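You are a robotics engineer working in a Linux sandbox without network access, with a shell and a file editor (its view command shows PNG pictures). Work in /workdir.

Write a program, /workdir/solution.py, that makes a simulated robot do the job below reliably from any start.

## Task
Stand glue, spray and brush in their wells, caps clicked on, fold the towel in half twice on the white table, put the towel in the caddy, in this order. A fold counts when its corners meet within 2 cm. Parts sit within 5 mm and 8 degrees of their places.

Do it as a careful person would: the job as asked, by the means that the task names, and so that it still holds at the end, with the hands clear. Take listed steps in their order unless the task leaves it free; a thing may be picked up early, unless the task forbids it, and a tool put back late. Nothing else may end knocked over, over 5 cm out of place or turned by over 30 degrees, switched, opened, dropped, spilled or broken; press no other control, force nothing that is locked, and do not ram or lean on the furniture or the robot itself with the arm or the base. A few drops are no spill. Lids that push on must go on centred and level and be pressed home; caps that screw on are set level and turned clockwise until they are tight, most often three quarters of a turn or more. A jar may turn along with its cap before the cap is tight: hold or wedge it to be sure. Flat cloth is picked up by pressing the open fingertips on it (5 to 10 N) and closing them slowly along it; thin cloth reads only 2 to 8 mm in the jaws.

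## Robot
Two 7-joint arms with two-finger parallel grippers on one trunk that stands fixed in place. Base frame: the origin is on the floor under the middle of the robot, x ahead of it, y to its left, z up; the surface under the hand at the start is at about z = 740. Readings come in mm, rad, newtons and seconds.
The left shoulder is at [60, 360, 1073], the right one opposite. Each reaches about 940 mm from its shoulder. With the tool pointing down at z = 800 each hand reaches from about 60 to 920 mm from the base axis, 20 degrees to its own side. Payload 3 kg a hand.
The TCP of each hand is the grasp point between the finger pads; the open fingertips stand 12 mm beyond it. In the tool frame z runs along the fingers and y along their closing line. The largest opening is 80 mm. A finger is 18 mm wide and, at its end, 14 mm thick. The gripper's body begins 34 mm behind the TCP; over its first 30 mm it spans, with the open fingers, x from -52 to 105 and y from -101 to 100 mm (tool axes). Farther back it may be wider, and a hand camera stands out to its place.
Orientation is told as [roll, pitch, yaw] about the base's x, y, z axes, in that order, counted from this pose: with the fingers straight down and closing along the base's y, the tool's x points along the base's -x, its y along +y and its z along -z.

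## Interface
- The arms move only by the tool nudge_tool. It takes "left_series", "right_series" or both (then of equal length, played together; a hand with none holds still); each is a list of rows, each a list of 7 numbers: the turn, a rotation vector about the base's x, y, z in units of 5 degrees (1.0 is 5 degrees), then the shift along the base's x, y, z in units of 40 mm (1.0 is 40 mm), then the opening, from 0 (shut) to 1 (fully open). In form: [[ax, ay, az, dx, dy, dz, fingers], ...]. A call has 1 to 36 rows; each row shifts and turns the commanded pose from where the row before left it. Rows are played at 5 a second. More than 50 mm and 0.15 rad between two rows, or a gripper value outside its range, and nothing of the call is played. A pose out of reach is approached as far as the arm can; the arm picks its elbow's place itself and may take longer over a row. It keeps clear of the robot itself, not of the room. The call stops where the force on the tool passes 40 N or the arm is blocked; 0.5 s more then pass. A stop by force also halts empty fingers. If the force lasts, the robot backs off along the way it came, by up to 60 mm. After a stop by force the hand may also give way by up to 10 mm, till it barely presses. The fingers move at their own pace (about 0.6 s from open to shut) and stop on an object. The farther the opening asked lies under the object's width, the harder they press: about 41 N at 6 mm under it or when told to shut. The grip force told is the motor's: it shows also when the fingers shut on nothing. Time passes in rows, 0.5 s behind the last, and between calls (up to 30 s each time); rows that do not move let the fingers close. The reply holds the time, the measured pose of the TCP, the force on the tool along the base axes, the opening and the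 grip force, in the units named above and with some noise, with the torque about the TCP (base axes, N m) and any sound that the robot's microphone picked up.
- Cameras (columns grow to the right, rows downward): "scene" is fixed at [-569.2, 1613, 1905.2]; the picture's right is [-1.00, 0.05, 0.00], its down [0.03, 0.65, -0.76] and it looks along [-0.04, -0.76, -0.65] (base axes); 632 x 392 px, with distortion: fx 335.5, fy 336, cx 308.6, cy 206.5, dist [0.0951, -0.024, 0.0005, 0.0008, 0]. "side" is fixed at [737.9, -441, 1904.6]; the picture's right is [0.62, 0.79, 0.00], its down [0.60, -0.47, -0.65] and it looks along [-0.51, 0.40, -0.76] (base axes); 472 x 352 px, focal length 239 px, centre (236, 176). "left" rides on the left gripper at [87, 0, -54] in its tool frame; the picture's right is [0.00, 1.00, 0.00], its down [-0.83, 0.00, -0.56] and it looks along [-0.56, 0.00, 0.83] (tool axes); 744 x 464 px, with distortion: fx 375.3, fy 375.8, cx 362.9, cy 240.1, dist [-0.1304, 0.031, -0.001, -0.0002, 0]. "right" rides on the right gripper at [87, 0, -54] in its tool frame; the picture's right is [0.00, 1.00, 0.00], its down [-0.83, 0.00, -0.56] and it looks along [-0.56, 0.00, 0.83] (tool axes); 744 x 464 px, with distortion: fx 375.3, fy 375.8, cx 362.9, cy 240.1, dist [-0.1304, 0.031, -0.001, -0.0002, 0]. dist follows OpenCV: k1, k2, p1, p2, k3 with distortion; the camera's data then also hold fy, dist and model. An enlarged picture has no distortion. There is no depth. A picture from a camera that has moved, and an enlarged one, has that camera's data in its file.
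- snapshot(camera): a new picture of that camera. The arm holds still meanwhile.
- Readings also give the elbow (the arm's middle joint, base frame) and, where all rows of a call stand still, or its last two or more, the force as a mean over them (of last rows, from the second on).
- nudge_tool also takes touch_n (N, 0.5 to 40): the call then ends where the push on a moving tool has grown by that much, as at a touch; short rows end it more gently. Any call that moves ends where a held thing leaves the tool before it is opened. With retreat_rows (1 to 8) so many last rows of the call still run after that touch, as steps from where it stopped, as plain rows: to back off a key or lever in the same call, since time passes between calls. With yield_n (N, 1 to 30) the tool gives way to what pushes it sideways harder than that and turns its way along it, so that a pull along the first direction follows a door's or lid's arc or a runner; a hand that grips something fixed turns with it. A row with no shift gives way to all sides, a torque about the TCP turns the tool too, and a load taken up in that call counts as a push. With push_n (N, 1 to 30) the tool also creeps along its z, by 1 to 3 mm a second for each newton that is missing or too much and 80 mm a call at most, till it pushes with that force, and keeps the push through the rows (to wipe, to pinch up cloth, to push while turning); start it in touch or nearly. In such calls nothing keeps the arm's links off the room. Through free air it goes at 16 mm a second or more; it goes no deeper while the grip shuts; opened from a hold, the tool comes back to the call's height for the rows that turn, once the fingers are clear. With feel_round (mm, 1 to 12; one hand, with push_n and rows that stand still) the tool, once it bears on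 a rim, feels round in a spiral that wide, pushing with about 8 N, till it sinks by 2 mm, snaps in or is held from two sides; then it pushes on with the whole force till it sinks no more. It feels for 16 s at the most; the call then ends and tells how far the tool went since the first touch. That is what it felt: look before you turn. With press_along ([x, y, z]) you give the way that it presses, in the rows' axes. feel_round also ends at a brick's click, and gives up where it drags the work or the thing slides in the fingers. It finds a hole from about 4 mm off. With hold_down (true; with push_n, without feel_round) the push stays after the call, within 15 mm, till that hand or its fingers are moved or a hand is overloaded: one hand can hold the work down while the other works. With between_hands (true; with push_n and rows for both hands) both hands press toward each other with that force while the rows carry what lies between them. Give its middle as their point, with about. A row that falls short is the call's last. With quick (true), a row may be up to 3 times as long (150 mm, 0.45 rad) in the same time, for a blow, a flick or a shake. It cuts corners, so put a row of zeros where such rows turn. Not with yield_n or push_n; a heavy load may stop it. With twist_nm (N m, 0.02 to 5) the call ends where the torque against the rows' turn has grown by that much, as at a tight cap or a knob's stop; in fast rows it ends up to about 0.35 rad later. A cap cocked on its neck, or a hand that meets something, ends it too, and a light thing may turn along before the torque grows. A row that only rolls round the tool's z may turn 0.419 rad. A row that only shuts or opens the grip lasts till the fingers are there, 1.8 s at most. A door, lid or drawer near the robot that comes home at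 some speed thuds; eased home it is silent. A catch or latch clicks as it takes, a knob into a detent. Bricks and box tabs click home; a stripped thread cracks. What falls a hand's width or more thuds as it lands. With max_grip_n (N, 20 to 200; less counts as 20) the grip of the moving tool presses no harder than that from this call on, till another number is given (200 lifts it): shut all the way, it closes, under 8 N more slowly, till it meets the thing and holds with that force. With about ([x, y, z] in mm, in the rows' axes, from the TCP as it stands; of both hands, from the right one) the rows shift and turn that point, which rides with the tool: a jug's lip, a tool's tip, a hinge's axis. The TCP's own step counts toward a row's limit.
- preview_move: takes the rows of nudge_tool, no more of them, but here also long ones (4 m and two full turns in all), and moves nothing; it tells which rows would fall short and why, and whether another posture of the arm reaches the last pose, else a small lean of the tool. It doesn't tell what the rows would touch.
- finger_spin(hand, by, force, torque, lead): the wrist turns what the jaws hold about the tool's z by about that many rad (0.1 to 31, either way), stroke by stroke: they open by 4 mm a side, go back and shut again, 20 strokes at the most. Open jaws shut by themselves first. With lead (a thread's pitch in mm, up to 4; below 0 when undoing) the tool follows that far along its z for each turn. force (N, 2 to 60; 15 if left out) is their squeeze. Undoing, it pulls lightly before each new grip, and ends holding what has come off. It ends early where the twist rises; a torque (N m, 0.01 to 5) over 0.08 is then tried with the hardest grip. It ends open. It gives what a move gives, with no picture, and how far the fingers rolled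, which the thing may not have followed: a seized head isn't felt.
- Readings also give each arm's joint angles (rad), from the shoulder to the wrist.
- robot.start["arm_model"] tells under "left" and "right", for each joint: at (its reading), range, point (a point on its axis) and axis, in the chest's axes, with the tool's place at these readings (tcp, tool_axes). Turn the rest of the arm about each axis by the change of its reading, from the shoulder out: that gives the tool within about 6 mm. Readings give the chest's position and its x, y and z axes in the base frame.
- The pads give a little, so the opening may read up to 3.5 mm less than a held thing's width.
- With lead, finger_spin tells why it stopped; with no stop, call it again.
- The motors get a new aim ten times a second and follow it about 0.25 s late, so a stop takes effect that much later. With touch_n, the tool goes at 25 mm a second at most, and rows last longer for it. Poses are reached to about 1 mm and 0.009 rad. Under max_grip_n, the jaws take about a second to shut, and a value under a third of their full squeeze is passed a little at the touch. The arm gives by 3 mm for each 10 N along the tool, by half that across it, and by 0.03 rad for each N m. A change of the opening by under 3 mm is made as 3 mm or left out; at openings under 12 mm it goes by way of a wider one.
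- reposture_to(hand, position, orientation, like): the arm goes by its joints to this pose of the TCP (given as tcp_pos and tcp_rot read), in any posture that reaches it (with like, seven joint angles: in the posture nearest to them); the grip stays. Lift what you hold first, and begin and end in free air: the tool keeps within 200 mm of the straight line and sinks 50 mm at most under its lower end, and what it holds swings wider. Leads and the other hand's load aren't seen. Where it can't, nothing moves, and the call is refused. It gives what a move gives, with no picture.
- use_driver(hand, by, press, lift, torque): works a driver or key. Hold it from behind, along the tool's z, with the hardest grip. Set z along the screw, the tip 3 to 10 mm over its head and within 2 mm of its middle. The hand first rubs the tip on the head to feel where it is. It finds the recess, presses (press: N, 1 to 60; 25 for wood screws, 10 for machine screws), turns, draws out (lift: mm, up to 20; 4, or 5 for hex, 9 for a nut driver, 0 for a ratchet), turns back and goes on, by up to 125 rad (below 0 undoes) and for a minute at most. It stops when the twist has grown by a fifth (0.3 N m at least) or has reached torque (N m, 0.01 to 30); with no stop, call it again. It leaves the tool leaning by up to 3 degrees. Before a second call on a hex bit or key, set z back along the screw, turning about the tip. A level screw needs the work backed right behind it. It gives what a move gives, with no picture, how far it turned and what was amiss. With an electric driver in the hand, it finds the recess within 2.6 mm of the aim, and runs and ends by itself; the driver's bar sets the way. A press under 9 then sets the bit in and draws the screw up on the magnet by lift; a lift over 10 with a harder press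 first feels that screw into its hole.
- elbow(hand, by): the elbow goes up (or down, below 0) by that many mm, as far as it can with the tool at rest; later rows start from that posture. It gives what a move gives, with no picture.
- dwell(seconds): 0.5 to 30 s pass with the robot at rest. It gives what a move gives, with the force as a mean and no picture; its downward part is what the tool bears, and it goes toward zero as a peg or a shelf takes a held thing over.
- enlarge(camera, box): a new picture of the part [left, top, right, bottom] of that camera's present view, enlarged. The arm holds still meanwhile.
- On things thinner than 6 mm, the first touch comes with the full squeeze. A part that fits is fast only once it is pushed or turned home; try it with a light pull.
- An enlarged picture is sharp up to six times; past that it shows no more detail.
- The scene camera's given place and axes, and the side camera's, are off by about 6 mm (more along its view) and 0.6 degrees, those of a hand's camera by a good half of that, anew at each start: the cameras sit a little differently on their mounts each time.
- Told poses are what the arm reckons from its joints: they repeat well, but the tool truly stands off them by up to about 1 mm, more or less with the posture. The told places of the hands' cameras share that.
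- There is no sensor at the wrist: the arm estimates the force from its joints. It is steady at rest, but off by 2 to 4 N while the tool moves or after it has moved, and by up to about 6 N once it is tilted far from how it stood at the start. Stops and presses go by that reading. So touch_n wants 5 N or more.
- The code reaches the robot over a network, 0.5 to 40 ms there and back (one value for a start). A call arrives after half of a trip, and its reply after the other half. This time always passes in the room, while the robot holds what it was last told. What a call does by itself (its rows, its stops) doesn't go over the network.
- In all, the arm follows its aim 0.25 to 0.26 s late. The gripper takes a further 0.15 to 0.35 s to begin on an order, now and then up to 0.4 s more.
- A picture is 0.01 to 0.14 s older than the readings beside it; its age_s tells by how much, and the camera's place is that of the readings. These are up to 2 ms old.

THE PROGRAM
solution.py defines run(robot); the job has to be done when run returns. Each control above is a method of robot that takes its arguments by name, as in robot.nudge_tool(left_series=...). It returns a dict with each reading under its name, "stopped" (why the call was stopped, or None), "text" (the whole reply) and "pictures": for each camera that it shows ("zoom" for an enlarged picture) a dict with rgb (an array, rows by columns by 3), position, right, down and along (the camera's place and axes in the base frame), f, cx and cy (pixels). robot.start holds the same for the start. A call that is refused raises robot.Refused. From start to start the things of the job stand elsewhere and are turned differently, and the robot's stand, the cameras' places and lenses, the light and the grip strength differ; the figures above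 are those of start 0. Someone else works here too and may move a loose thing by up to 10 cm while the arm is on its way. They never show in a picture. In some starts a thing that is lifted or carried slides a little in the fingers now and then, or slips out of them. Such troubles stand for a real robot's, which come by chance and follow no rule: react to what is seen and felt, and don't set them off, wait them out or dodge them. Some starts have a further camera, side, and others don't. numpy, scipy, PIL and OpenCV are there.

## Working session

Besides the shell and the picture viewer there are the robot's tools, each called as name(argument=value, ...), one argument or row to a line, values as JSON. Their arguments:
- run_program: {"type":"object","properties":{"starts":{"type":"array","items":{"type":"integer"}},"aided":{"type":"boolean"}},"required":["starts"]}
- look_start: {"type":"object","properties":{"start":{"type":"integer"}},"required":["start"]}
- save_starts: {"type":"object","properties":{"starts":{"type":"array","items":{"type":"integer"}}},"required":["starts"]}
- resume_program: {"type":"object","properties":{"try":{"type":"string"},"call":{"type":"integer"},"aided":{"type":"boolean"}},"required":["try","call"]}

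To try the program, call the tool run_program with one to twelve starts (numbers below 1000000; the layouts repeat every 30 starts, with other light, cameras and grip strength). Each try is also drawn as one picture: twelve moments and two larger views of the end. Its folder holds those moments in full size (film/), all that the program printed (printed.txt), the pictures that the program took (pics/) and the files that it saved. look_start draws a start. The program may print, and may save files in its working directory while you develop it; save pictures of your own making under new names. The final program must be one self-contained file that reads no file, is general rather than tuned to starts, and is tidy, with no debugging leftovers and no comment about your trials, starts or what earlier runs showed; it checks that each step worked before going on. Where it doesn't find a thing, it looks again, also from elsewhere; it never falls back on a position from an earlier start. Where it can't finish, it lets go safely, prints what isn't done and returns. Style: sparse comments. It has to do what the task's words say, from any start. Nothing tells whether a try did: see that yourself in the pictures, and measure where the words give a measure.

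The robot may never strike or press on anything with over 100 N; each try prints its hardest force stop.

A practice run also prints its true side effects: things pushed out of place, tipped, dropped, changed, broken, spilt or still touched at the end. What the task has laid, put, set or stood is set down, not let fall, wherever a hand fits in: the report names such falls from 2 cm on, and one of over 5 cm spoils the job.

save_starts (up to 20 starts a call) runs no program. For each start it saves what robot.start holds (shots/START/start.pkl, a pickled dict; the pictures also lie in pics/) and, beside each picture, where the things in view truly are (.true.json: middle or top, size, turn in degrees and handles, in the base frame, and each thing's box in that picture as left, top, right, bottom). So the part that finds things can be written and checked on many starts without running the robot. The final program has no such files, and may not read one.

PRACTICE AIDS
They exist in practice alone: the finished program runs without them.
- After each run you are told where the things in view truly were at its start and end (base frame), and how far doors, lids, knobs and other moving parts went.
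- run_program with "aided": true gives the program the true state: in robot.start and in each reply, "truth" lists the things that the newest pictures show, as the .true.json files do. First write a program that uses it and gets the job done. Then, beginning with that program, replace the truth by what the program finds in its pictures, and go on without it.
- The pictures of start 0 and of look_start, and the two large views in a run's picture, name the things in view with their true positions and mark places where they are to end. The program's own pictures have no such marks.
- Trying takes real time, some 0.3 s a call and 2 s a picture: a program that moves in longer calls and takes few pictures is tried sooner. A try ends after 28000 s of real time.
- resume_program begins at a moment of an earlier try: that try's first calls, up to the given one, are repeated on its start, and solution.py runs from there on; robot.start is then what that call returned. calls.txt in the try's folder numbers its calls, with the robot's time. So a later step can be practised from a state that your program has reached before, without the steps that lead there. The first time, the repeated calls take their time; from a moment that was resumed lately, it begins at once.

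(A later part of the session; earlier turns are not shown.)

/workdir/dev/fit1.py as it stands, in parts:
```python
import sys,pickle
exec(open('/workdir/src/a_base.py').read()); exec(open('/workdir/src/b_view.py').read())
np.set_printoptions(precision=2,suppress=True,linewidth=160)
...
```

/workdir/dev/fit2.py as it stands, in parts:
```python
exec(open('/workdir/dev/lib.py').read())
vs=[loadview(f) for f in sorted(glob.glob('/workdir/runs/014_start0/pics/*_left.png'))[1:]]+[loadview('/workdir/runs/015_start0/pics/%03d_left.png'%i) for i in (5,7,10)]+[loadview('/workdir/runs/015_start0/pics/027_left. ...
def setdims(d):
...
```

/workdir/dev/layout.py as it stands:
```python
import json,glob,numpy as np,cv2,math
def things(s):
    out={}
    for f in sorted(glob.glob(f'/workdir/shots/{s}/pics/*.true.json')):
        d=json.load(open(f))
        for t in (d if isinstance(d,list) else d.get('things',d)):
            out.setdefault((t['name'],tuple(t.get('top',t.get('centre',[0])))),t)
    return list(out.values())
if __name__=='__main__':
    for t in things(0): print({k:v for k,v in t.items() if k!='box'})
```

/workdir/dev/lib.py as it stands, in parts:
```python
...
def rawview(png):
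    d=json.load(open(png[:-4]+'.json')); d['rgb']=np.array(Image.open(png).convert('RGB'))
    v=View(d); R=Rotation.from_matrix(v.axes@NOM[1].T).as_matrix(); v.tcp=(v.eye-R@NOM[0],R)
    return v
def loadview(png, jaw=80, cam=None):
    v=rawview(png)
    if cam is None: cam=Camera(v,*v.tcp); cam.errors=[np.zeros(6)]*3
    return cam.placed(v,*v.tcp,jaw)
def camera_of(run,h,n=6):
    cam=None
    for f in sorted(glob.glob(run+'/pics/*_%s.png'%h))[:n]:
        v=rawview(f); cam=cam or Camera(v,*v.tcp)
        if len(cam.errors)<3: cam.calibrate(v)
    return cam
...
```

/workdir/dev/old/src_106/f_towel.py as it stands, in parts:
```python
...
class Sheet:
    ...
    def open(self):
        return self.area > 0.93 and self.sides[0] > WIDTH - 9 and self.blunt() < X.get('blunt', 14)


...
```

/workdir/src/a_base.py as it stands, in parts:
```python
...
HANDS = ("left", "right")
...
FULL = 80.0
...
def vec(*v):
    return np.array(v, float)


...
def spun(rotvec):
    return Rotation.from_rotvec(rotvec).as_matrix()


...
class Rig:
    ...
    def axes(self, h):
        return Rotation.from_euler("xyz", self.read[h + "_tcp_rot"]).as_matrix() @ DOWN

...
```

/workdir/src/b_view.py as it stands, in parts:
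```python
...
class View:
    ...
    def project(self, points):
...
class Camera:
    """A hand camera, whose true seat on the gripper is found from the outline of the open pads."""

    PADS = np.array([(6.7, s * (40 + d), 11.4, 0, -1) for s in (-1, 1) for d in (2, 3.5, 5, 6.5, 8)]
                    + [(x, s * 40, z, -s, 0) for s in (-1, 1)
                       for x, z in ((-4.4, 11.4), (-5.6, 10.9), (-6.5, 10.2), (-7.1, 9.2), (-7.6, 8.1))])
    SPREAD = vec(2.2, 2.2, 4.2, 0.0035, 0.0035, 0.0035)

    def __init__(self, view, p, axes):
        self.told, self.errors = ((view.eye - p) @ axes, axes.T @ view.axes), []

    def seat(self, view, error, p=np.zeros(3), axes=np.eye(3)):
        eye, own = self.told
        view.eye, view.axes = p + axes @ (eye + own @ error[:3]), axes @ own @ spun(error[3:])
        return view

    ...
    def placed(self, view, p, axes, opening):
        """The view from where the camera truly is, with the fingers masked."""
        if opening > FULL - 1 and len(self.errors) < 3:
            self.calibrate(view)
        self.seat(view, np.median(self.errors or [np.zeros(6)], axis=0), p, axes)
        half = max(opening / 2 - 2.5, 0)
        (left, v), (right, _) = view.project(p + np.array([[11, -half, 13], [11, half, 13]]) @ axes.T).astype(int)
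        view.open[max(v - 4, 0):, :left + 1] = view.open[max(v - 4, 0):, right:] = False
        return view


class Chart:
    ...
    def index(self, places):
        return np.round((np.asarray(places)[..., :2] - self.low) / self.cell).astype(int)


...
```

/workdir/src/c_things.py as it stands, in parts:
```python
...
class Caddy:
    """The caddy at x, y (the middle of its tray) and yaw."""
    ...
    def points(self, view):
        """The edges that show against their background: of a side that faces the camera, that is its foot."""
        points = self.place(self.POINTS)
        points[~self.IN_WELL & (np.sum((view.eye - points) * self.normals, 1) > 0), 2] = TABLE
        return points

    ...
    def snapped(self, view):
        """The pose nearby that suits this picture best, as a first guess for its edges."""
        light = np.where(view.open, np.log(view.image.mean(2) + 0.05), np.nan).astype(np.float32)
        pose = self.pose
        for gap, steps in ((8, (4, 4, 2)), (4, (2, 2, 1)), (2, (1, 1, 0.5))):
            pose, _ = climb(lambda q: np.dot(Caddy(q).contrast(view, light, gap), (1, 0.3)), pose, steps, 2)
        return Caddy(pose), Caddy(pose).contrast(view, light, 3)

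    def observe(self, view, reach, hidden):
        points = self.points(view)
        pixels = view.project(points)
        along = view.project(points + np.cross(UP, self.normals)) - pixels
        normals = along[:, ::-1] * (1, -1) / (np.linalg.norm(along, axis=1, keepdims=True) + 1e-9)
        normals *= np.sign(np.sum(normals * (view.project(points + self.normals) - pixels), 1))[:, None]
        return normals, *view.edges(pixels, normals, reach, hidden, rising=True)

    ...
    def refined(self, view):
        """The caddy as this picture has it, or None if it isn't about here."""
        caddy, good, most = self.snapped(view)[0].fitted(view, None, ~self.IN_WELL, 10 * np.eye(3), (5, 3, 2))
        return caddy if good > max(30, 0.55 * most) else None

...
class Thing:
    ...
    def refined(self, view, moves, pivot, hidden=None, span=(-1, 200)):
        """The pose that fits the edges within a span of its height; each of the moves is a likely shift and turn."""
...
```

View /workdir/view/a.png

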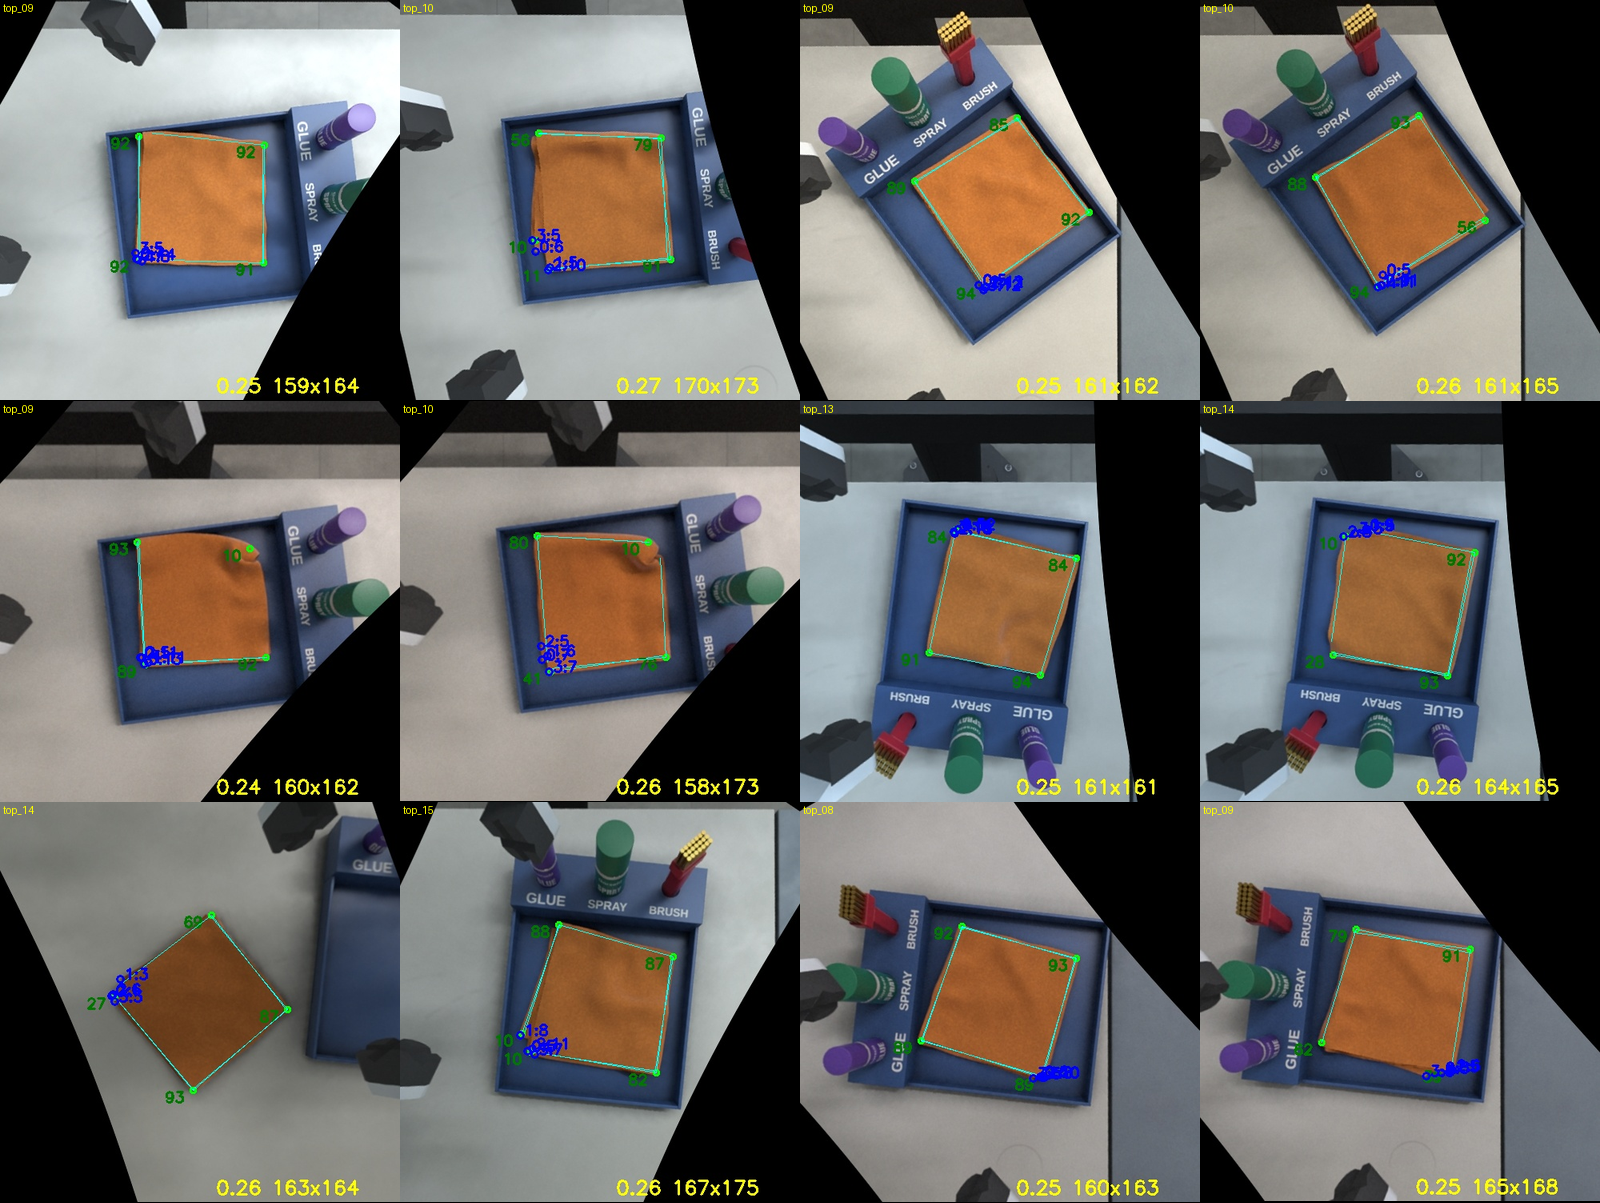

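```bash
cd /workdir; grep -v "^#" runs/107_start32/log.txt | cut -c1-140 | head -70; ls runs/107_start32/*.jpg | head -20
```

```text
  find 0.46 0.7 [453. 166. 227.]
  caddy 62 100 [453.2 167.1 226.7]
  caddy 66 99 [456.1 171.1 226.7]
  find 0.44 0.7 [452. 165. 227.]
  caddy 76 101 [451.7 167.7 226.8]
  caddy 77 102 [459.2 169.8 226.6]
  find 0.44 0.7 [452. 165. 227.]
  caddy 90 105 [452.4 169.7 227. ]
  caddy 89 110 [460.7 169.2 226.5]
  find 0.45 0.69 [452. 165. 227.]
  caddy 57 105 [455.5 168.6 227.2]
  caddy 75 110 [463.6 166.3 226.2]
  stowed? glue [ 0.48 -0.7  -0.99]
  stowed? spray [ 0.48 -0.69 -0.99]
  stowed? brush [ 0.48 -1.  ]
  agree glue 0.76 [453.  80. 212.  14.  90.  20.]
  found glue (array([453.4,  80.4, 778.2]), 0, 177)
  agree spray 0.59 [537. 175.]
  found spray (array([537.5, 174.6, 792. ]), 0, 0)
  agree brush 0.68 [421. 222. 228.]
  found brush (array([411.2, 211.5, 751.6]), 90, -133)
  agree glue cap 0.6 [494. 215.]
  hollow glue cap 1 0.96 0.0
  hollow glue cap 1 0.94 0.04
  found glue cap (array([493.8, 214.8, 757.4]), 0, 0)
  agree spray cap 0.65 [410. 125.]
  hollow spray cap 1 0.89 0.05
  hollow spray cap 1 0.83 -0.0
  found spray cap (array([410.2, 125.2, 760. ]), 0, 0)
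===  glue
  plan direct left [-70.   0.   0.] [-70.   0.  -0.]
  pre glue [1.4 0.3 0. ] 0.73
   ERR glue [-0.2 -1.3 -7. ] lean 0.0 true 0 
   ERR glue [-0.1  0.4 -7. ] lean 0.0 true 0 
  gauge [-0.4  0.8  6.8] 1.9 0.42 0.79
   ERR glue [-0.3  0.  -6.8] lean 0.1 true 0 
  caddy 3 27 [461.4 165.1 226.2]
NOTE no well
  caddy 26 36 [455.5 165.6 226.8]
TROUBLE the well is no longer where it was seen
   TRUE glue [455.0, 83.0, 786.0] tilt 0 yaw -133.0 | caddy [457.0, 165.0, 744.0] -133.0
  caddy 96 103 [452.5 169.3 227. ]
  caddy 86 110 [460.5 169.6 226.6]
  find 0.45 0.68 [453. 165. 227.]
  caddy 53 106 [456.  167.3 227.3]
  caddy 83 110 [462.5 167.7 226.5]
  stowed? glue [ 0.48 -0.7  -1.  ]
  stowed? spray [ 0.48 -0.64 -0.99]
  stowed? brush [ 0.48 -1.  ]
  agree glue 0.74 [455.  81. 225.  14.  90.  20.]
  found glue (array([454.7,  81.2, 778.2]), 0, 51)
  agree spray 0.56 [538. 174.]
  found spray (array([537.6, 173.6, 792. ]), 0, 0)
  agree brush 0.68 [420. 222. 228.]
  found brush (array([410.9, 211.3, 751.6]), 90, -133)
  agree glue cap 0.61 [493. 214.]
  hollow glue cap 1 0.95 0.01
  hollow glue cap 1 0.94 0.04
  found glue cap (array([493.4, 213.8, 757.4]), 0, 0)
  agree spray cap 0.67 [410. 125.]
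  hollow spray cap 1 0.9 0.04
  hollow spray cap 1 0.83 0.01
  found spray cap (array([410.2, 124.6, 760. ]), 0, 0)
===  glue
  plan direct left [-70.   0.   0.] [-70.   0.   0.]
  pre glue [0.8 0.2 0. ] 0.73
   ERR glue [ 0.4 -1.6 -7. ] lean 0.0 true 0 
   ERR glue [-0.5 -0.4 -7. ] lean 0.3 true 1 
  gauge [-0.5  0.8  7. ] 1.1 0.43 0.79
   ERR glue [ 0.  -0.  -7.4] lean 0.3 true 1 
runs/107_start32/dbg_060_pre.jpg
runs/107_start32/dbg_066_held.jpg
runs/107_start32/dbg_071_hover.jpg
runs/107_start32/dbg_103_pre.jpg
runs/107_start32/dbg_109_held.jpg
runs/107_start32/dbg_114_hover.jpg
```

```bash
cd /workdir; ls runs/107_start32/pics | grep left.png | tr '\n' ' '; cat dev/mont.py
```

```text
000_left.png 003_left.png 013_left.png 017_left.png 022_left.png 026_left.png 031_left.png 035_left.png 040_left.png 044_left.png 049_left.png 054_left.png 058_left.png 063_left.png 068_left.png 075_left.png 080_left.png 093_left.png 098_left.png 103_left.png 107_left.png 112_left.png 117_left.png 124_left.png 129_left.png 142_left.png 147_left.png 151_left.png 156_left.png 160_left.png 165_left.png 169_left.png 174_left.png 179_left.png 183_left.png 188_left.png import sys, glob
from PIL import Image, ImageDraw
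def mont(files, out, cols=2, w=None, crop=None):
    ims=[Image.open(f).convert('RGB') for f in files]
    if crop: ims=[i.crop(crop) for i in ims]
    w=w or max(i.width for i in ims)
    ims=[i.resize((w,round(i.height*w/i.width)),Image.LANCZOS) for i in ims]
    h=max(i.height for i in ims); rows=(len(ims)+cols-1)//cols
    W=Image.new('RGB',(w*cols,h*rows))
    for k,(i,f) in enumerate(zip(ims,files)):
        ImageDraw.Draw(i).text((3,2),f.split('/')[-1][:-4],fill=(255,255,0))
        W.paste(i,(w*(k%cols),h*(k//cols)))
    W.save(out)
if __name__=='__main__':
    mont(sys.argv[4:], '/workdir/view/'+sys.argv[1]+'.png', int(sys.argv[2]), int(sys.argv[3]) or None)
```

```bash
cd /workdir; R=runs/107_start32; python3 dev/mont.py a 2 744 $R/pics/003_left.png $R/pics/017_left.png $R/pics/022_left.png $R/dbg_071_hover.jpg; cat > dev/t4.py <<'EOF'
exec(open('/workdir/dev/lib.py').read())
for run in sorted(glob.glob('/workdir/runs/107_*')):
    for h in HANDS:
        cam=camera_of(run,h,6)
        print(run[-7:],h,len(cam.errors),[np.r_[e[:3],np.degrees(e[3:])].round(1).tolist() for e in cam.errors])
EOF
python3 dev/t4.py
```

```text
start30 left 3 [[-4.0, -0.6, -3.6, -0.0, -0.1, 0.0], [-4.1, -0.5, -3.4, -0.0, -0.1, 0.1], [-4.1, -0.5, -3.4, -0.0, -0.1, 0.0]]
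start30 right 3 [[1.0, -1.7, 0.3, 0.0, -0.1, -0.3], [1.0, -1.5, 0.4, 0.0, -0.1, -0.4], [1.0, -1.5, 0.5, 0.0, -0.1, -0.4]]
start31 left 3 [[-1.2, 1.4, 2.9, -0.0, 0.0, 0.1], [-1.2, 1.4, 2.9, -0.0, 0.0, 0.1], [-1.2, 1.4, 2.9, -0.0, 0.0, 0.1]]
start31 right 3 [[-0.5, 2.4, 2.6, -0.0, 0.0, 0.1], [-0.5, 2.4, 2.5, -0.0, 0.0, 0.1], [-0.5, 2.4, 2.6, -0.0, 0.0, 0.1]]
start32 left 3 [[-1.1, 0.8, 0.7, -0.0, -0.0, -0.0], [-1.1, 0.9, 0.7, -0.0, -0.0, -0.0], [-1.1, 0.8, 0.7, -0.0, -0.0, -0.0]]
start32 right 2 [[1.0, 2.1, -2.6, -0.0, 0.1, 0.4], [1.0, 2.1, -2.6, -0.0, 0.1, 0.4]]
start33 left 3 [[-0.3, 2.9, -6.7, -0.1, 0.0, 0.1], [-0.4, 2.8, -6.6, -0.1, 0.0, 0.1], [-0.4, 2.9, -6.6, -0.1, 0.0, 0.1]]
start33 right 3 [[1.6, -1.0, 3.1, 0.0, -0.0, -0.2], [1.6, -0.9, 3.2, 0.0, -0.0, -0.2], [1.6, -0.9, 3.3, 0.0, -0.0, -0.2]]
start34 left 3 [[-0.0, 1.1, 2.1, -0.0, 0.1, 0.2], [-0.0, 1.1, 2.2, -0.0, 0.1, 0.2], [-0.1, 1.1, 2.2, -0.0, 0.0, 0.2]]
start34 right 1 [[-2.4, -2.4, 6.5, 0.0, -0.0, 0.1]]
start35 left 3 [[0.6, 0.5, 3.9, -0.0, -0.0, -0.1], [0.6, 0.5, 4.0, -0.0, 0.0, -0.0], [0.5, 0.6, 4.0, -0.0, -0.0, -0.1]]
start35 right 2 [[0.7, 3.6, -4.5, -0.1, 0.0, 0.1], [0.6, 3.6, -4.5, -0.1, 0.0, 0.1]]
start36 left 3 [[0.2, 2.9, -4.2, -0.0, -0.1, -0.2], [0.2, 2.8, -4.0, -0.0, -0.1, -0.3], [0.2, 3.0, -4.0, -0.1, -0.0, -0.2]]
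start36 right 3 [[-0.3, -0.5, -5.7, -0.0, 0.0, 0.1], [-0.3, -0.5, -5.7, -0.0, 0.0, 0.1], [-0.3, -0.5, -5.6, -0.0, 0.0, 0.0]]
start37 left 3 [[0.2, -1.1, -2.1, 0.0, 0.0, 0.0], [0.2, -1.1, -2.1, 0.0, 0.0, 0.0], [0.2, -1.1, -2.1, 0.0, 0.0, 0.0]]
start37 right 3 [[1.1, 0.5, -1.2, -0.0, -0.0, -0.2], [1.1, 0.5, -1.3, -0.0, -0.0, -0.2], [1.1, 0.5, -1.2, -0.0, -0.0, -0.2]]
start38 left 3 [[4.0, -1.8, -2.2, 0.0, 0.0, -0.2], [4.0, -1.8, -2.2, 0.0, 0.1, -0.0], [3.9, -1.8, -2.2, 0.0, 0.0, -0.2]]
start38 right 3 [[-2.1, 1.5, -0.0, -0.0, -0.0, 0.1], [-2.1, 1.5, -0.0, -0.0, -0.0, 0.1], [-2.1, 1.5, -0.0, -0.0, -0.0, 0.0]]
start39 left 3 [[1.4, 1.8, -5.3, -0.0, 0.0, -0.0], [1.3, 1.7, -5.5, -0.0, 0.0, -0.0], [1.4, 1.8, -5.3, -0.0, 0.0, -0.0]]
start39 right 3 [[-5.0, -3.2, -1.7, 0.0, -0.1, -0.1], [-5.0, -3.2, -1.8, 0.0, -0.1, -0.1], [-5.0, -3.3, -1.8, 0.0, -0.1, -0.1]]
start40 left 3 [[1.6, 1.5, 1.0, -0.0, 0.0, -0.0], [1.6, 1.4, 1.0, -0.0, 0.1, 0.1], [1.6, 1.5, 1.0, -0.0, 0.0, 0.0]]
start40 right 3 [[2.7, -2.9, 3.6, 0.0, 0.1, 0.1], [2.7, -2.9, 3.8, 0.0, 0.1, 0.1], [2.7, -2.9, 3.8, 0.0, 0.1, 0.1]]
start41 left 3 [[1.7, -0.1, 4.3, 0.0, -0.0, -0.1], [1.7, -0.2, 4.3, 0.0, 0.0, 0.0], [1.7, -0.1, 4.4, 0.0, -0.0, -0.1]]
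start41 right 3 [[3.8, -1.1, -2.2, 0.0, 0.1, 0.2], [3.8, -1.2, -2.1, 0.0, 0.1, 0.2], [3.9, -1.2, -2.3, 0.0, 0.1, 0.2]]
```

View /workdir/view/a.png

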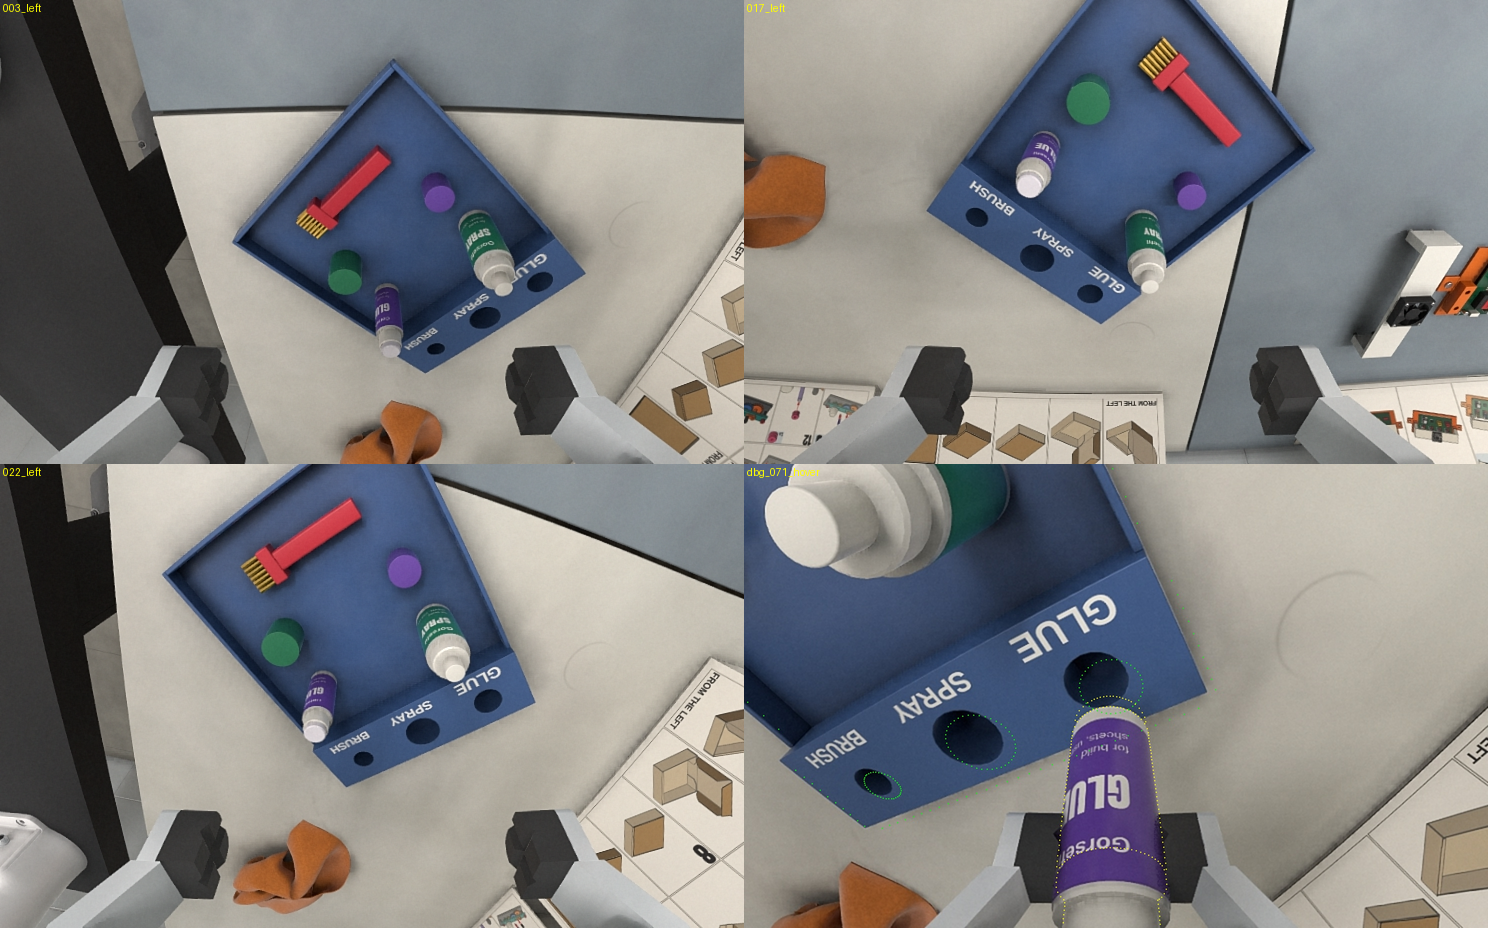

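```bash
cd /workdir; cat runs/107_start32/pics/017_left.json; echo; cat > dev/t5.py <<'EOF'
exec(open('/workdir/dev/lib.py').read())
log=lambda *a: None
import re
TRUE={30:(480,129,7),31:(461,220,127),32:(457,165,-133),33:(424,41,7),34:(397,94,-97),35:(539,389,141),36:(548,102,84),37:(470,284,165),38:(629,24,1),39:(477,267,85),40:(509,303,174),41:(468,179,-14)}
for s,t in TRUE.items():
    run='/workdir/runs/107_start%d'%s
    cam=camera_of(run,'left',6); e0=np.median(cam.errors,0)
    fs=sorted(glob.glob(run+'/pics/*_left.png'))[3:5]
    views=[loadview(f,80,cam) for f in fs]
    c=Caddy(t); guesses=[c.snapped(v)[0] for v in views]
    single=[c.refined(v) for v in views]
    v0=views[0]; normals=cam.PADS[:,3:]
    edges,found,_=v0.edges(cam.seat(v0,e0).project(cam.PADS[:,:3]),normals,4,rising=True); cam.seat(v0,e0,*v0.tcp)
    z=np.r_[e0/cam.SPREAD,t]
    for reach in (5,3,2):
        obs=[g.observe(v,reach,None) for g,v in zip(guesses,views)]
        def mis(z):
            e=z[:6]*cam.SPREAD; r=[np.sum((cam.seat(v0,e).project(cam.PADS[:,:3])-edges)*normals,1)[found]*2]
            for v,(n,ed,f,seen) in zip(views,obs):
                cam.seat(v,e,*v.tcp); r.append(np.sum((v.project(Caddy(z[6:]).points(v))-ed)*n,1)[f])
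            return r
        z=least_squares(lambda z:np.r_[np.concatenate(mis(z)),z[:6]],z,loss='soft_l1',f_scale=0.2*reach).x
        r=mis(z); guesses=[Caddy(z[6:])]*2
    e=z[:6]*cam.SPREAD
    print(s,[ (x.pose-t).round(1).tolist() if x else None for x in single],'joint',(z[6:]-t).round(1),'e0',e0[:3].round(1),'e',e[:3].round(1),np.degrees(e[3:]).round(2),[(int(np.sum(abs(x)<1.3)),len(x),round(float(np.median(abs(x))),2)) for x in r])
EOF
python3 dev/t5.py
```

```text
{"position": [333.8, 139.2, 1065.7], "right": [0.0041, 1.0, 0.0002], "down": [0.8275, -0.0034, 0.5614], "along": [0.5614, -0.0021, -0.8275], "f": 375.3, "cx": 362.9, "cy": 240.1, "fy": 375.8, "dist": [-0.1304, 0.031, -0.001, -0.0002, 0], "model": "radial", "age_s": 0.038}
30 [[3.2, -0.3, -0.2], [-1.3, -2.5, -0.1]] joint [-1.1 -0.5 -0.1] e0 [-4.1 -0.5 -3.4] e [-4.6  3.2 -2.4] [0.74 0.06 0.07] [(0, 0, nan), (224, 227, 0.34), (187, 225, 0.4)]
31 [[-2.0, -0.0, -0.6], [-0.7, -1.8, -0.2]] joint [-2.5 -0.2 -0.5] e0 [-1.2  1.4  2.9] e [0.2 0.9 2.4] [-0.05 -0.27 -0.08] [(0, 0, nan), (191, 213, 0.26), (195, 206, 0.35)]
32 [None, [-1.4, 5.2, -0.3]] joint [-0.9 -1.3 -0.1] e0 [-1.1  0.8  0.7] e [-2.3  1.8  0.4] [-0.54 -0.05 -0.01] [(0, 0, nan), (217, 217, 0.22), (216, 217, 0.24)]
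33 [[1.2, 1.3, 1.5], [0.7, -1.5, 0.8]] joint [-0.4  0.1  0.8] e0 [-0.4  2.9 -6.6] e [-1.9  3.8 -7.3] [0.08 0.13 0.13] [(0, 0, nan), (194, 201, 0.36), (180, 204, 0.48)]
34 [[0.9, -1.6, -0.3], [0.3, -2.5, -0.2]] joint [ 1.7 -0.9 -0.2] e0 [-0.   1.1  2.2] e [-0.8  2.4  2.1] [0.07 0.32 0.12] [(0, 0, nan), (216, 216, 0.19), (193, 206, 0.2)]
35 [[1.1, -2.5, 0.2], [-0.6, -3.4, 0.0]] joint [-0.5 -1.5  0.1] e0 [0.6 0.5 4. ] e [-0.6  1.4  3.2] [0.28 0.29 0.1 ] [(0, 0, nan), (205, 215, 0.23), (206, 216, 0.23)]
36 [[2.1, 1.2, 0.5], [0.5, -2.4, 0.4]] joint [-0.2  0.7  0.1] e0 [ 0.2  2.9 -4. ] e [ 3.6  7.4 -4. ] [ 0.83 -0.67 -0.22] [(0, 0, nan), (213, 228, 0.56), (183, 199, 0.26)]
37 [[1.4, -1.1, -0.9], [1.3, -1.1, -0.8]] joint [-0.4 -0.8 -0.3] e0 [ 0.2 -1.1 -2.1] e [ 0.1 -1.8 -2.5] [-0.07 -0.   -0.  ] [(0, 0, nan), (198, 214, 0.19), (197, 213, 0.19)]
38 [[-3.6, -0.2, -0.6], [-1.7, 1.8, -0.4]] joint [-1.4  1.4 -0.8] e0 [ 4.  -1.8 -2.2] e [ 3.2  0.2 -3.2] [-0.08  0.19  0.03] [(0, 0, nan), (220, 223, 0.4), (192, 222, 0.55)]
39 [[-2.1, -1.9, -0.7], [-3.4, -1.6, -0.7]] joint [-1.8 -0.1 -0.8] e0 [ 1.4  1.8 -5.3] e [ 3.8  4.3 -5.1] [ 0.22 -0.08 -0.1 ] [(0, 0, nan), (215, 223, 0.52), (172, 199, 0.29)]
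40 [[5.0, -1.7, -0.3], [1.1, -1.8, -0.5]] joint [ 1.2 -1.  -0.4] e0 [1.6 1.5 1. ] e [2.1 2.9 0.3] [0.27 0.03 0.  ] [(0, 0, nan), (188, 201, 0.2), (218, 218, 0.26)]
41 [[2.9, -1.4, 0.1], [-0.7, 0.2, 0.4]] joint [0.3 0.9 0.4] e0 [ 1.7 -0.1  4.3] e [-1.5  0.4  4.2] [0.17 0.68 0.22] [(0, 0, nan), (197, 205, 0.42), (198, 209, 0.38)]
numpy/_core/fromnumeric.py:3860: RuntimeWarning: Mean of empty slice.
  return _methods._mean(a, axis=axis, dtype=dtype,
numpy/_core/_methods.py:144: RuntimeWarning: invalid value encountered in scalar divide
  ret = ret.dtype.type(ret / rcount)
```

```bash
cd /workdir; python3 - <<'EOF'
p='src/a_base.py'; s=open(p).read()
def rep(a,b):
    global s
    assert a in s, a
    s=s.replace(a,b,1)
p='src/b_view.py'; s=open(p).read()
a=s.index("    SPREAD = vec("); b=s.index("        half = max(opening / 2 - 2.5, 0)")
s=s[:a]+'''    SPREAD = vec(2.2, 2.2, 4.2, 0.005, 0.005, 0.005)

    def __init__(self, view, p, axes):
        self.told, self.error, self.pads = ((view.eye - p) @ axes, axes.T @ view.axes), np.zeros(6), None

    def seat(self, view, error, p=np.zeros(3), axes=np.eye(3)):
        """Moves the view to where the camera is with that error, which counts in likely spreads."""
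        (eye, own), error = self.told, error * self.SPREAD
        view.eye, view.axes = p + axes @ (eye + own @ error[:3]), axes @ own @ spun(error[3:])
        return view

    def misfit(self, view, error, edges, found):
        return np.sum((self.seat(view, error).project(self.PADS[:, :3]) - edges) * self.PADS[:, 3:], 1)[found]

    def calibrate(self, view):
        light, normals = np.log(view.image.max(2) + 0.05), self.PADS[:, 3:]

        def pads(q):
            return self.seat(view, q).project(self.PADS[:, :3])

        def contrast(q):
            inner, outer = (ndimage.map_coordinates(light, (pads(q) + d * normals).T[::-1], order=1) for d in (-5, 5))
            return np.minimum(outer - inner, 0.5).sum() - 0.5 * np.sum(inner > -0.7) - 0.05 * q @ q

        q = max((0.8 * vec(*q, 0, 0, 0) for q in itertools.product(range(-5, 6), repeat=3)), key=contrast)
        for reach in (8, 4):
            seen = view.edges(pads(q), normals, reach, rising=True)[:2]
            q = least_squares(lambda z: np.r_[2 * np.arcsinh(self.misfit(view, z, *seen)), z], q).x
        if np.sum(abs(self.misfit(view, q, *seen)) < 0.8) >= 18:
            self.error, self.pads = q, seen

    def tune(self, views, caddy):
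        """Fits the seat and the empty caddy's pose together to pictures from different sides."""
        guesses, z = [caddy.snapped(view)[0] for view in views], np.r_[self.error, caddy.pose]

        def misfit(z):
            parts = [3 * self.misfit(views[0], z[:6], *self.pads)] if self.pads else []
            for view, (normals, edges, found, _) in zip(views, seen):
                self.seat(view, z[:6], *view.tool)
                parts.append(np.sum((view.project(Caddy(z[6:]).points(view)) - edges) * normals, 1)[found])
            return np.concatenate(parts)

        for reach in (5, 3, 2):
            seen = [guess.observe(view, reach, None) for guess, view in zip(guesses, views)]
            z = least_squares(lambda z: np.r_[misfit(z), 2 * z[:6]], z, loss="soft_l1", f_scale=0.2 * reach).x
            good, guesses = abs(misfit(z)) < 1.3, [Caddy(z[6:])] * len(views)
        log('  tune', good.sum(), len(good), (z[:6] * self.SPREAD * (1, 1, 1, 57, 57, 57)).round(2), z[6:].round(1))  #D
        fits = good.sum() > max(150 * len(views), 0.85 * len(good))
        self.error = z[:6] if fits else self.error
        for view in views:
            self.seat(view, self.error, *view.tool)
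        return fits

    def placed(self, view, p, axes, opening):
        """The view from where the camera truly is, with the fingers masked."""
        if opening > FULL - 1 and not self.pads:
            self.calibrate(view)
        view.tool = p, axes
        self.seat(view, self.error, p, axes)
'''+s[b:]
open(p,'w').write(s)
p='dev/lib.py'; s=open(p).read()
rep("cam=Camera(v,*v.tcp); cam.errors=[np.zeros(6)]*3","cam=Camera(v,*v.tcp); cam.pads=()")
rep("if len(cam.errors)<3: cam.calibrate(v)","if not cam.pads: cam.calibrate(v)")
open(p,'w').write(s)
EOF
cat > dev/t5.py <<'EOF'
exec(open('/workdir/dev/lib.py').read())
log=lambda *a: None
TRUE={30:(480,129,7),31:(461,220,127),32:(457,165,-133),33:(424,41,7),34:(397,94,-97),35:(539,389,141),36:(548,102,84),37:(470,284,165),38:(629,24,1),39:(477,267,85),40:(509,303,174),41:(468,179,-14)}
for s,t in TRUE.items():
    run='/workdir/runs/107_start%d'%s
    al=sorted(glob.glob(run+'/pics/*_left.png'))[1:]
    for sel in (slice(2,4),slice(1,4)):
        v=rawview(al[0]); cam=Camera(v,*v.tcp); cam.placed(v,*v.tcp,80)
        views=[loadview(f,80,cam) for f in al[sel]]
        c=Caddy(t); out=[]; log=lambda *a: out.append(a)
        t0=time.time(); ok=cam.tune(views,c); dt=time.time()-t0; o=out[0]
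        single=[c.refined(loadview(f,80,cam)) for f in al[0:4]]
        print(s,ok,*o[1:4],(o[4]-t).round(1),[(x.pose-t)[:2].round(1).tolist() if x else None for x in single],round(dt,1))
EOF
python3 dev/t5.py
```

```text
30 True 399 457 [-4.39 -0.29 -3.34  0.12  0.08  0.03] [-0.9 -0.1  0. ] [[-0.2, -0.3], [-0.8, 0.2], [2.6, 0.3], [-0.7, -1.9]] 0.1
30 True 627 678 [-4.28 -0.26 -3.41  0.14  0.05  0.07] [-1.1 -0.1 -0.1] [[-0.3, -0.2], [-1.1, 0.1], [2.5, 0.3], [-0.8, -1.8]] 0.1
31 True 402 436 [-1.1   1.4   2.81  0.01 -0.06  0.11] [-2.2  0.  -0.5] [[-0.8, -1.4], [-4.1, -1.0], [-2.1, -0.3], [-1.0, -1.7]] 0.1
31 True 616 653 [-1.51  0.97  2.56 -0.2   0.06  0.12] [-2.1 -0.1 -0.4] [[-0.5, -2.1], [-2.8, -0.3], [-1.7, 0.0], [-0.5, -2.3]] 0.1
32 True 435 451 [-0.32 -0.69  1.14 -0.9  -0.35  0.08] [-0.9 -1.1 -0.2] [[0.2, -5.4], [0.4, -1.0], [-0.7, -0.9], [-0.8, -1.4]] 0.1
32 True 664 671 [-0.3  -0.59  1.09 -0.85 -0.34  0.13] [-0.8 -0.8 -0.3] [[0.3, -5.2], [0.0, -0.9], [-0.9, -0.7], [-0.7, -1.1]] 0.1
33 True 400 430 [ 0.1   2.58 -6.74 -0.17 -0.18  0.17] [-0.6 -0.1  0.5] [[-1.4, -0.2], [-0.5, -0.3], [1.6, 0.6], [-0.1, -2.1]] 0.1
33 True 616 646 [ 0.17  2.62 -6.79 -0.15 -0.2   0.22] [-0.7 -0.1  0.4] [[-1.6, -0.0], [-0.7, -0.2], [1.5, 0.6], [-0.1, -2.0]] 0.1
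34 True 426 435 [-0.57  0.81  2.26 -0.17  0.3   0.12] [ 1.8 -0.8 -0.1] [[2.1, 0.4], [2.1, -0.9], [1.8, -0.8], [1.4, -3.1]] 0.1
34 True 628 634 [-0.68  0.86  2.24 -0.17  0.33  0.09] [ 1.8 -0.9 -0.1] [[2.3, 0.3], [2.3, -0.8], [1.8, -0.8], [1.5, -3.2]] 0.1
35 True 431 452 [ 0.13  0.94  3.75  0.25  0.19 -0.08] [-0.4 -1.5  0.2] [[-1.6, 0.2], [-4.4, -6.5], [-0.3, -1.7], [-0.1, -1.7]] 0.1
35 True 610 633 [-0.    0.88  3.66  0.23  0.24 -0.09] [-0.4 -1.4  0.3] [[-1.6, 0.2], [-4.4, -6.2], [-0.3, -1.5], [0.0, -1.7]] 0.1
36 True 381 433 [ 0.17  2.85 -4.06 -0.01 -0.09 -0.35] [0.2 0.8 0.4] [[1.2, 2.9], [0.1, 2.2], [1.8, 0.9], [0.1, -2.1]] 0.1
36 True 606 644 [ 0.71  2.79 -4.2  -0.03 -0.26 -0.21] [0.  0.7 0.3] [[0.4, 2.4], [-0.1, 1.2], [1.8, 0.4], [-0.3, -2.3]] 0.1
37 True 414 449 [ 0.32 -1.08 -2.2   0.04 -0.04  0.04] [-0.2 -0.7 -0.4] [[-0.5, -0.5], [-0.6, -1.3], [1.5, -1.4], [1.0, -1.0]] 0.1
37 True 619 640 [ 0.08 -1.14 -2.31  0.03  0.04 -0.01] [-0.4 -0.6 -0.2] [[-0.7, -0.4], [-0.6, -0.8], [1.4, -1.2], [1.1, -1.0]] 0.1
38 True 409 441 [ 3.26 -2.82 -1.89 -0.57  0.29 -0.31] [-0.5  1.2 -0.3] [[-0.4, 0.9], [2.2, 1.1], [1.3, 1.6], [-0.4, -0.5]] 0.1
38 True 583 643 [ 3.38 -2.89 -1.83 -0.58  0.29 -0.14] [-0.4  1.3 -0.4] [[-0.5, 0.3], [1.7, 1.0], [1.2, 1.8], [-0.2, -0.4]] 0.2
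39 True 402 434 [ 0.08  1.05 -5.26 -0.4   0.54 -0.16] [-1.4  0.  -0.4] [[-1.8, -0.2], [8.1, -0.4], [-0.4, 0.1], [-1.4, -2.5]] 0.1
39 True 602 651 [ 0.03  0.88 -5.5  -0.45  0.53 -0.13] [-1.5  0.1 -0.4] [[-1.9, -0.2], [8.5, -0.5], [-0.4, 0.1], [-1.6, -2.6]] 0.2
40 True 426 440 [1.58 1.49 0.89 0.05 0.06 0.03] [ 1.3 -1.2 -0.6] [[3.0, -1.0], [1.2, -0.9], [0.9, -1.1], [1.2, -1.3]] 0.1
40 True 630 643 [1.62 1.54 0.86 0.08 0.04 0.04] [ 0.9 -1.  -0.4] [[3.0, -0.9], [1.1, -1.0], [3.1, -1.5], [1.1, -1.2]] 0.2
41 True 403 429 [ 1.24 -0.28  4.32  0.    0.25 -0.  ] [0.4 0.6 0.4] [[1.2, 0.1], [-1.0, 0.8], [2.9, -0.0], [0.4, 0.6]] 0.1
41 True 611 662 [ 1.3  -0.4   4.3  -0.07  0.21 -0.01] [0.  0.4 0.3] [[1.0, -0.2], [-0.5, 0.4], [3.2, -0.2], [0.3, 0.3]] 0.1
```

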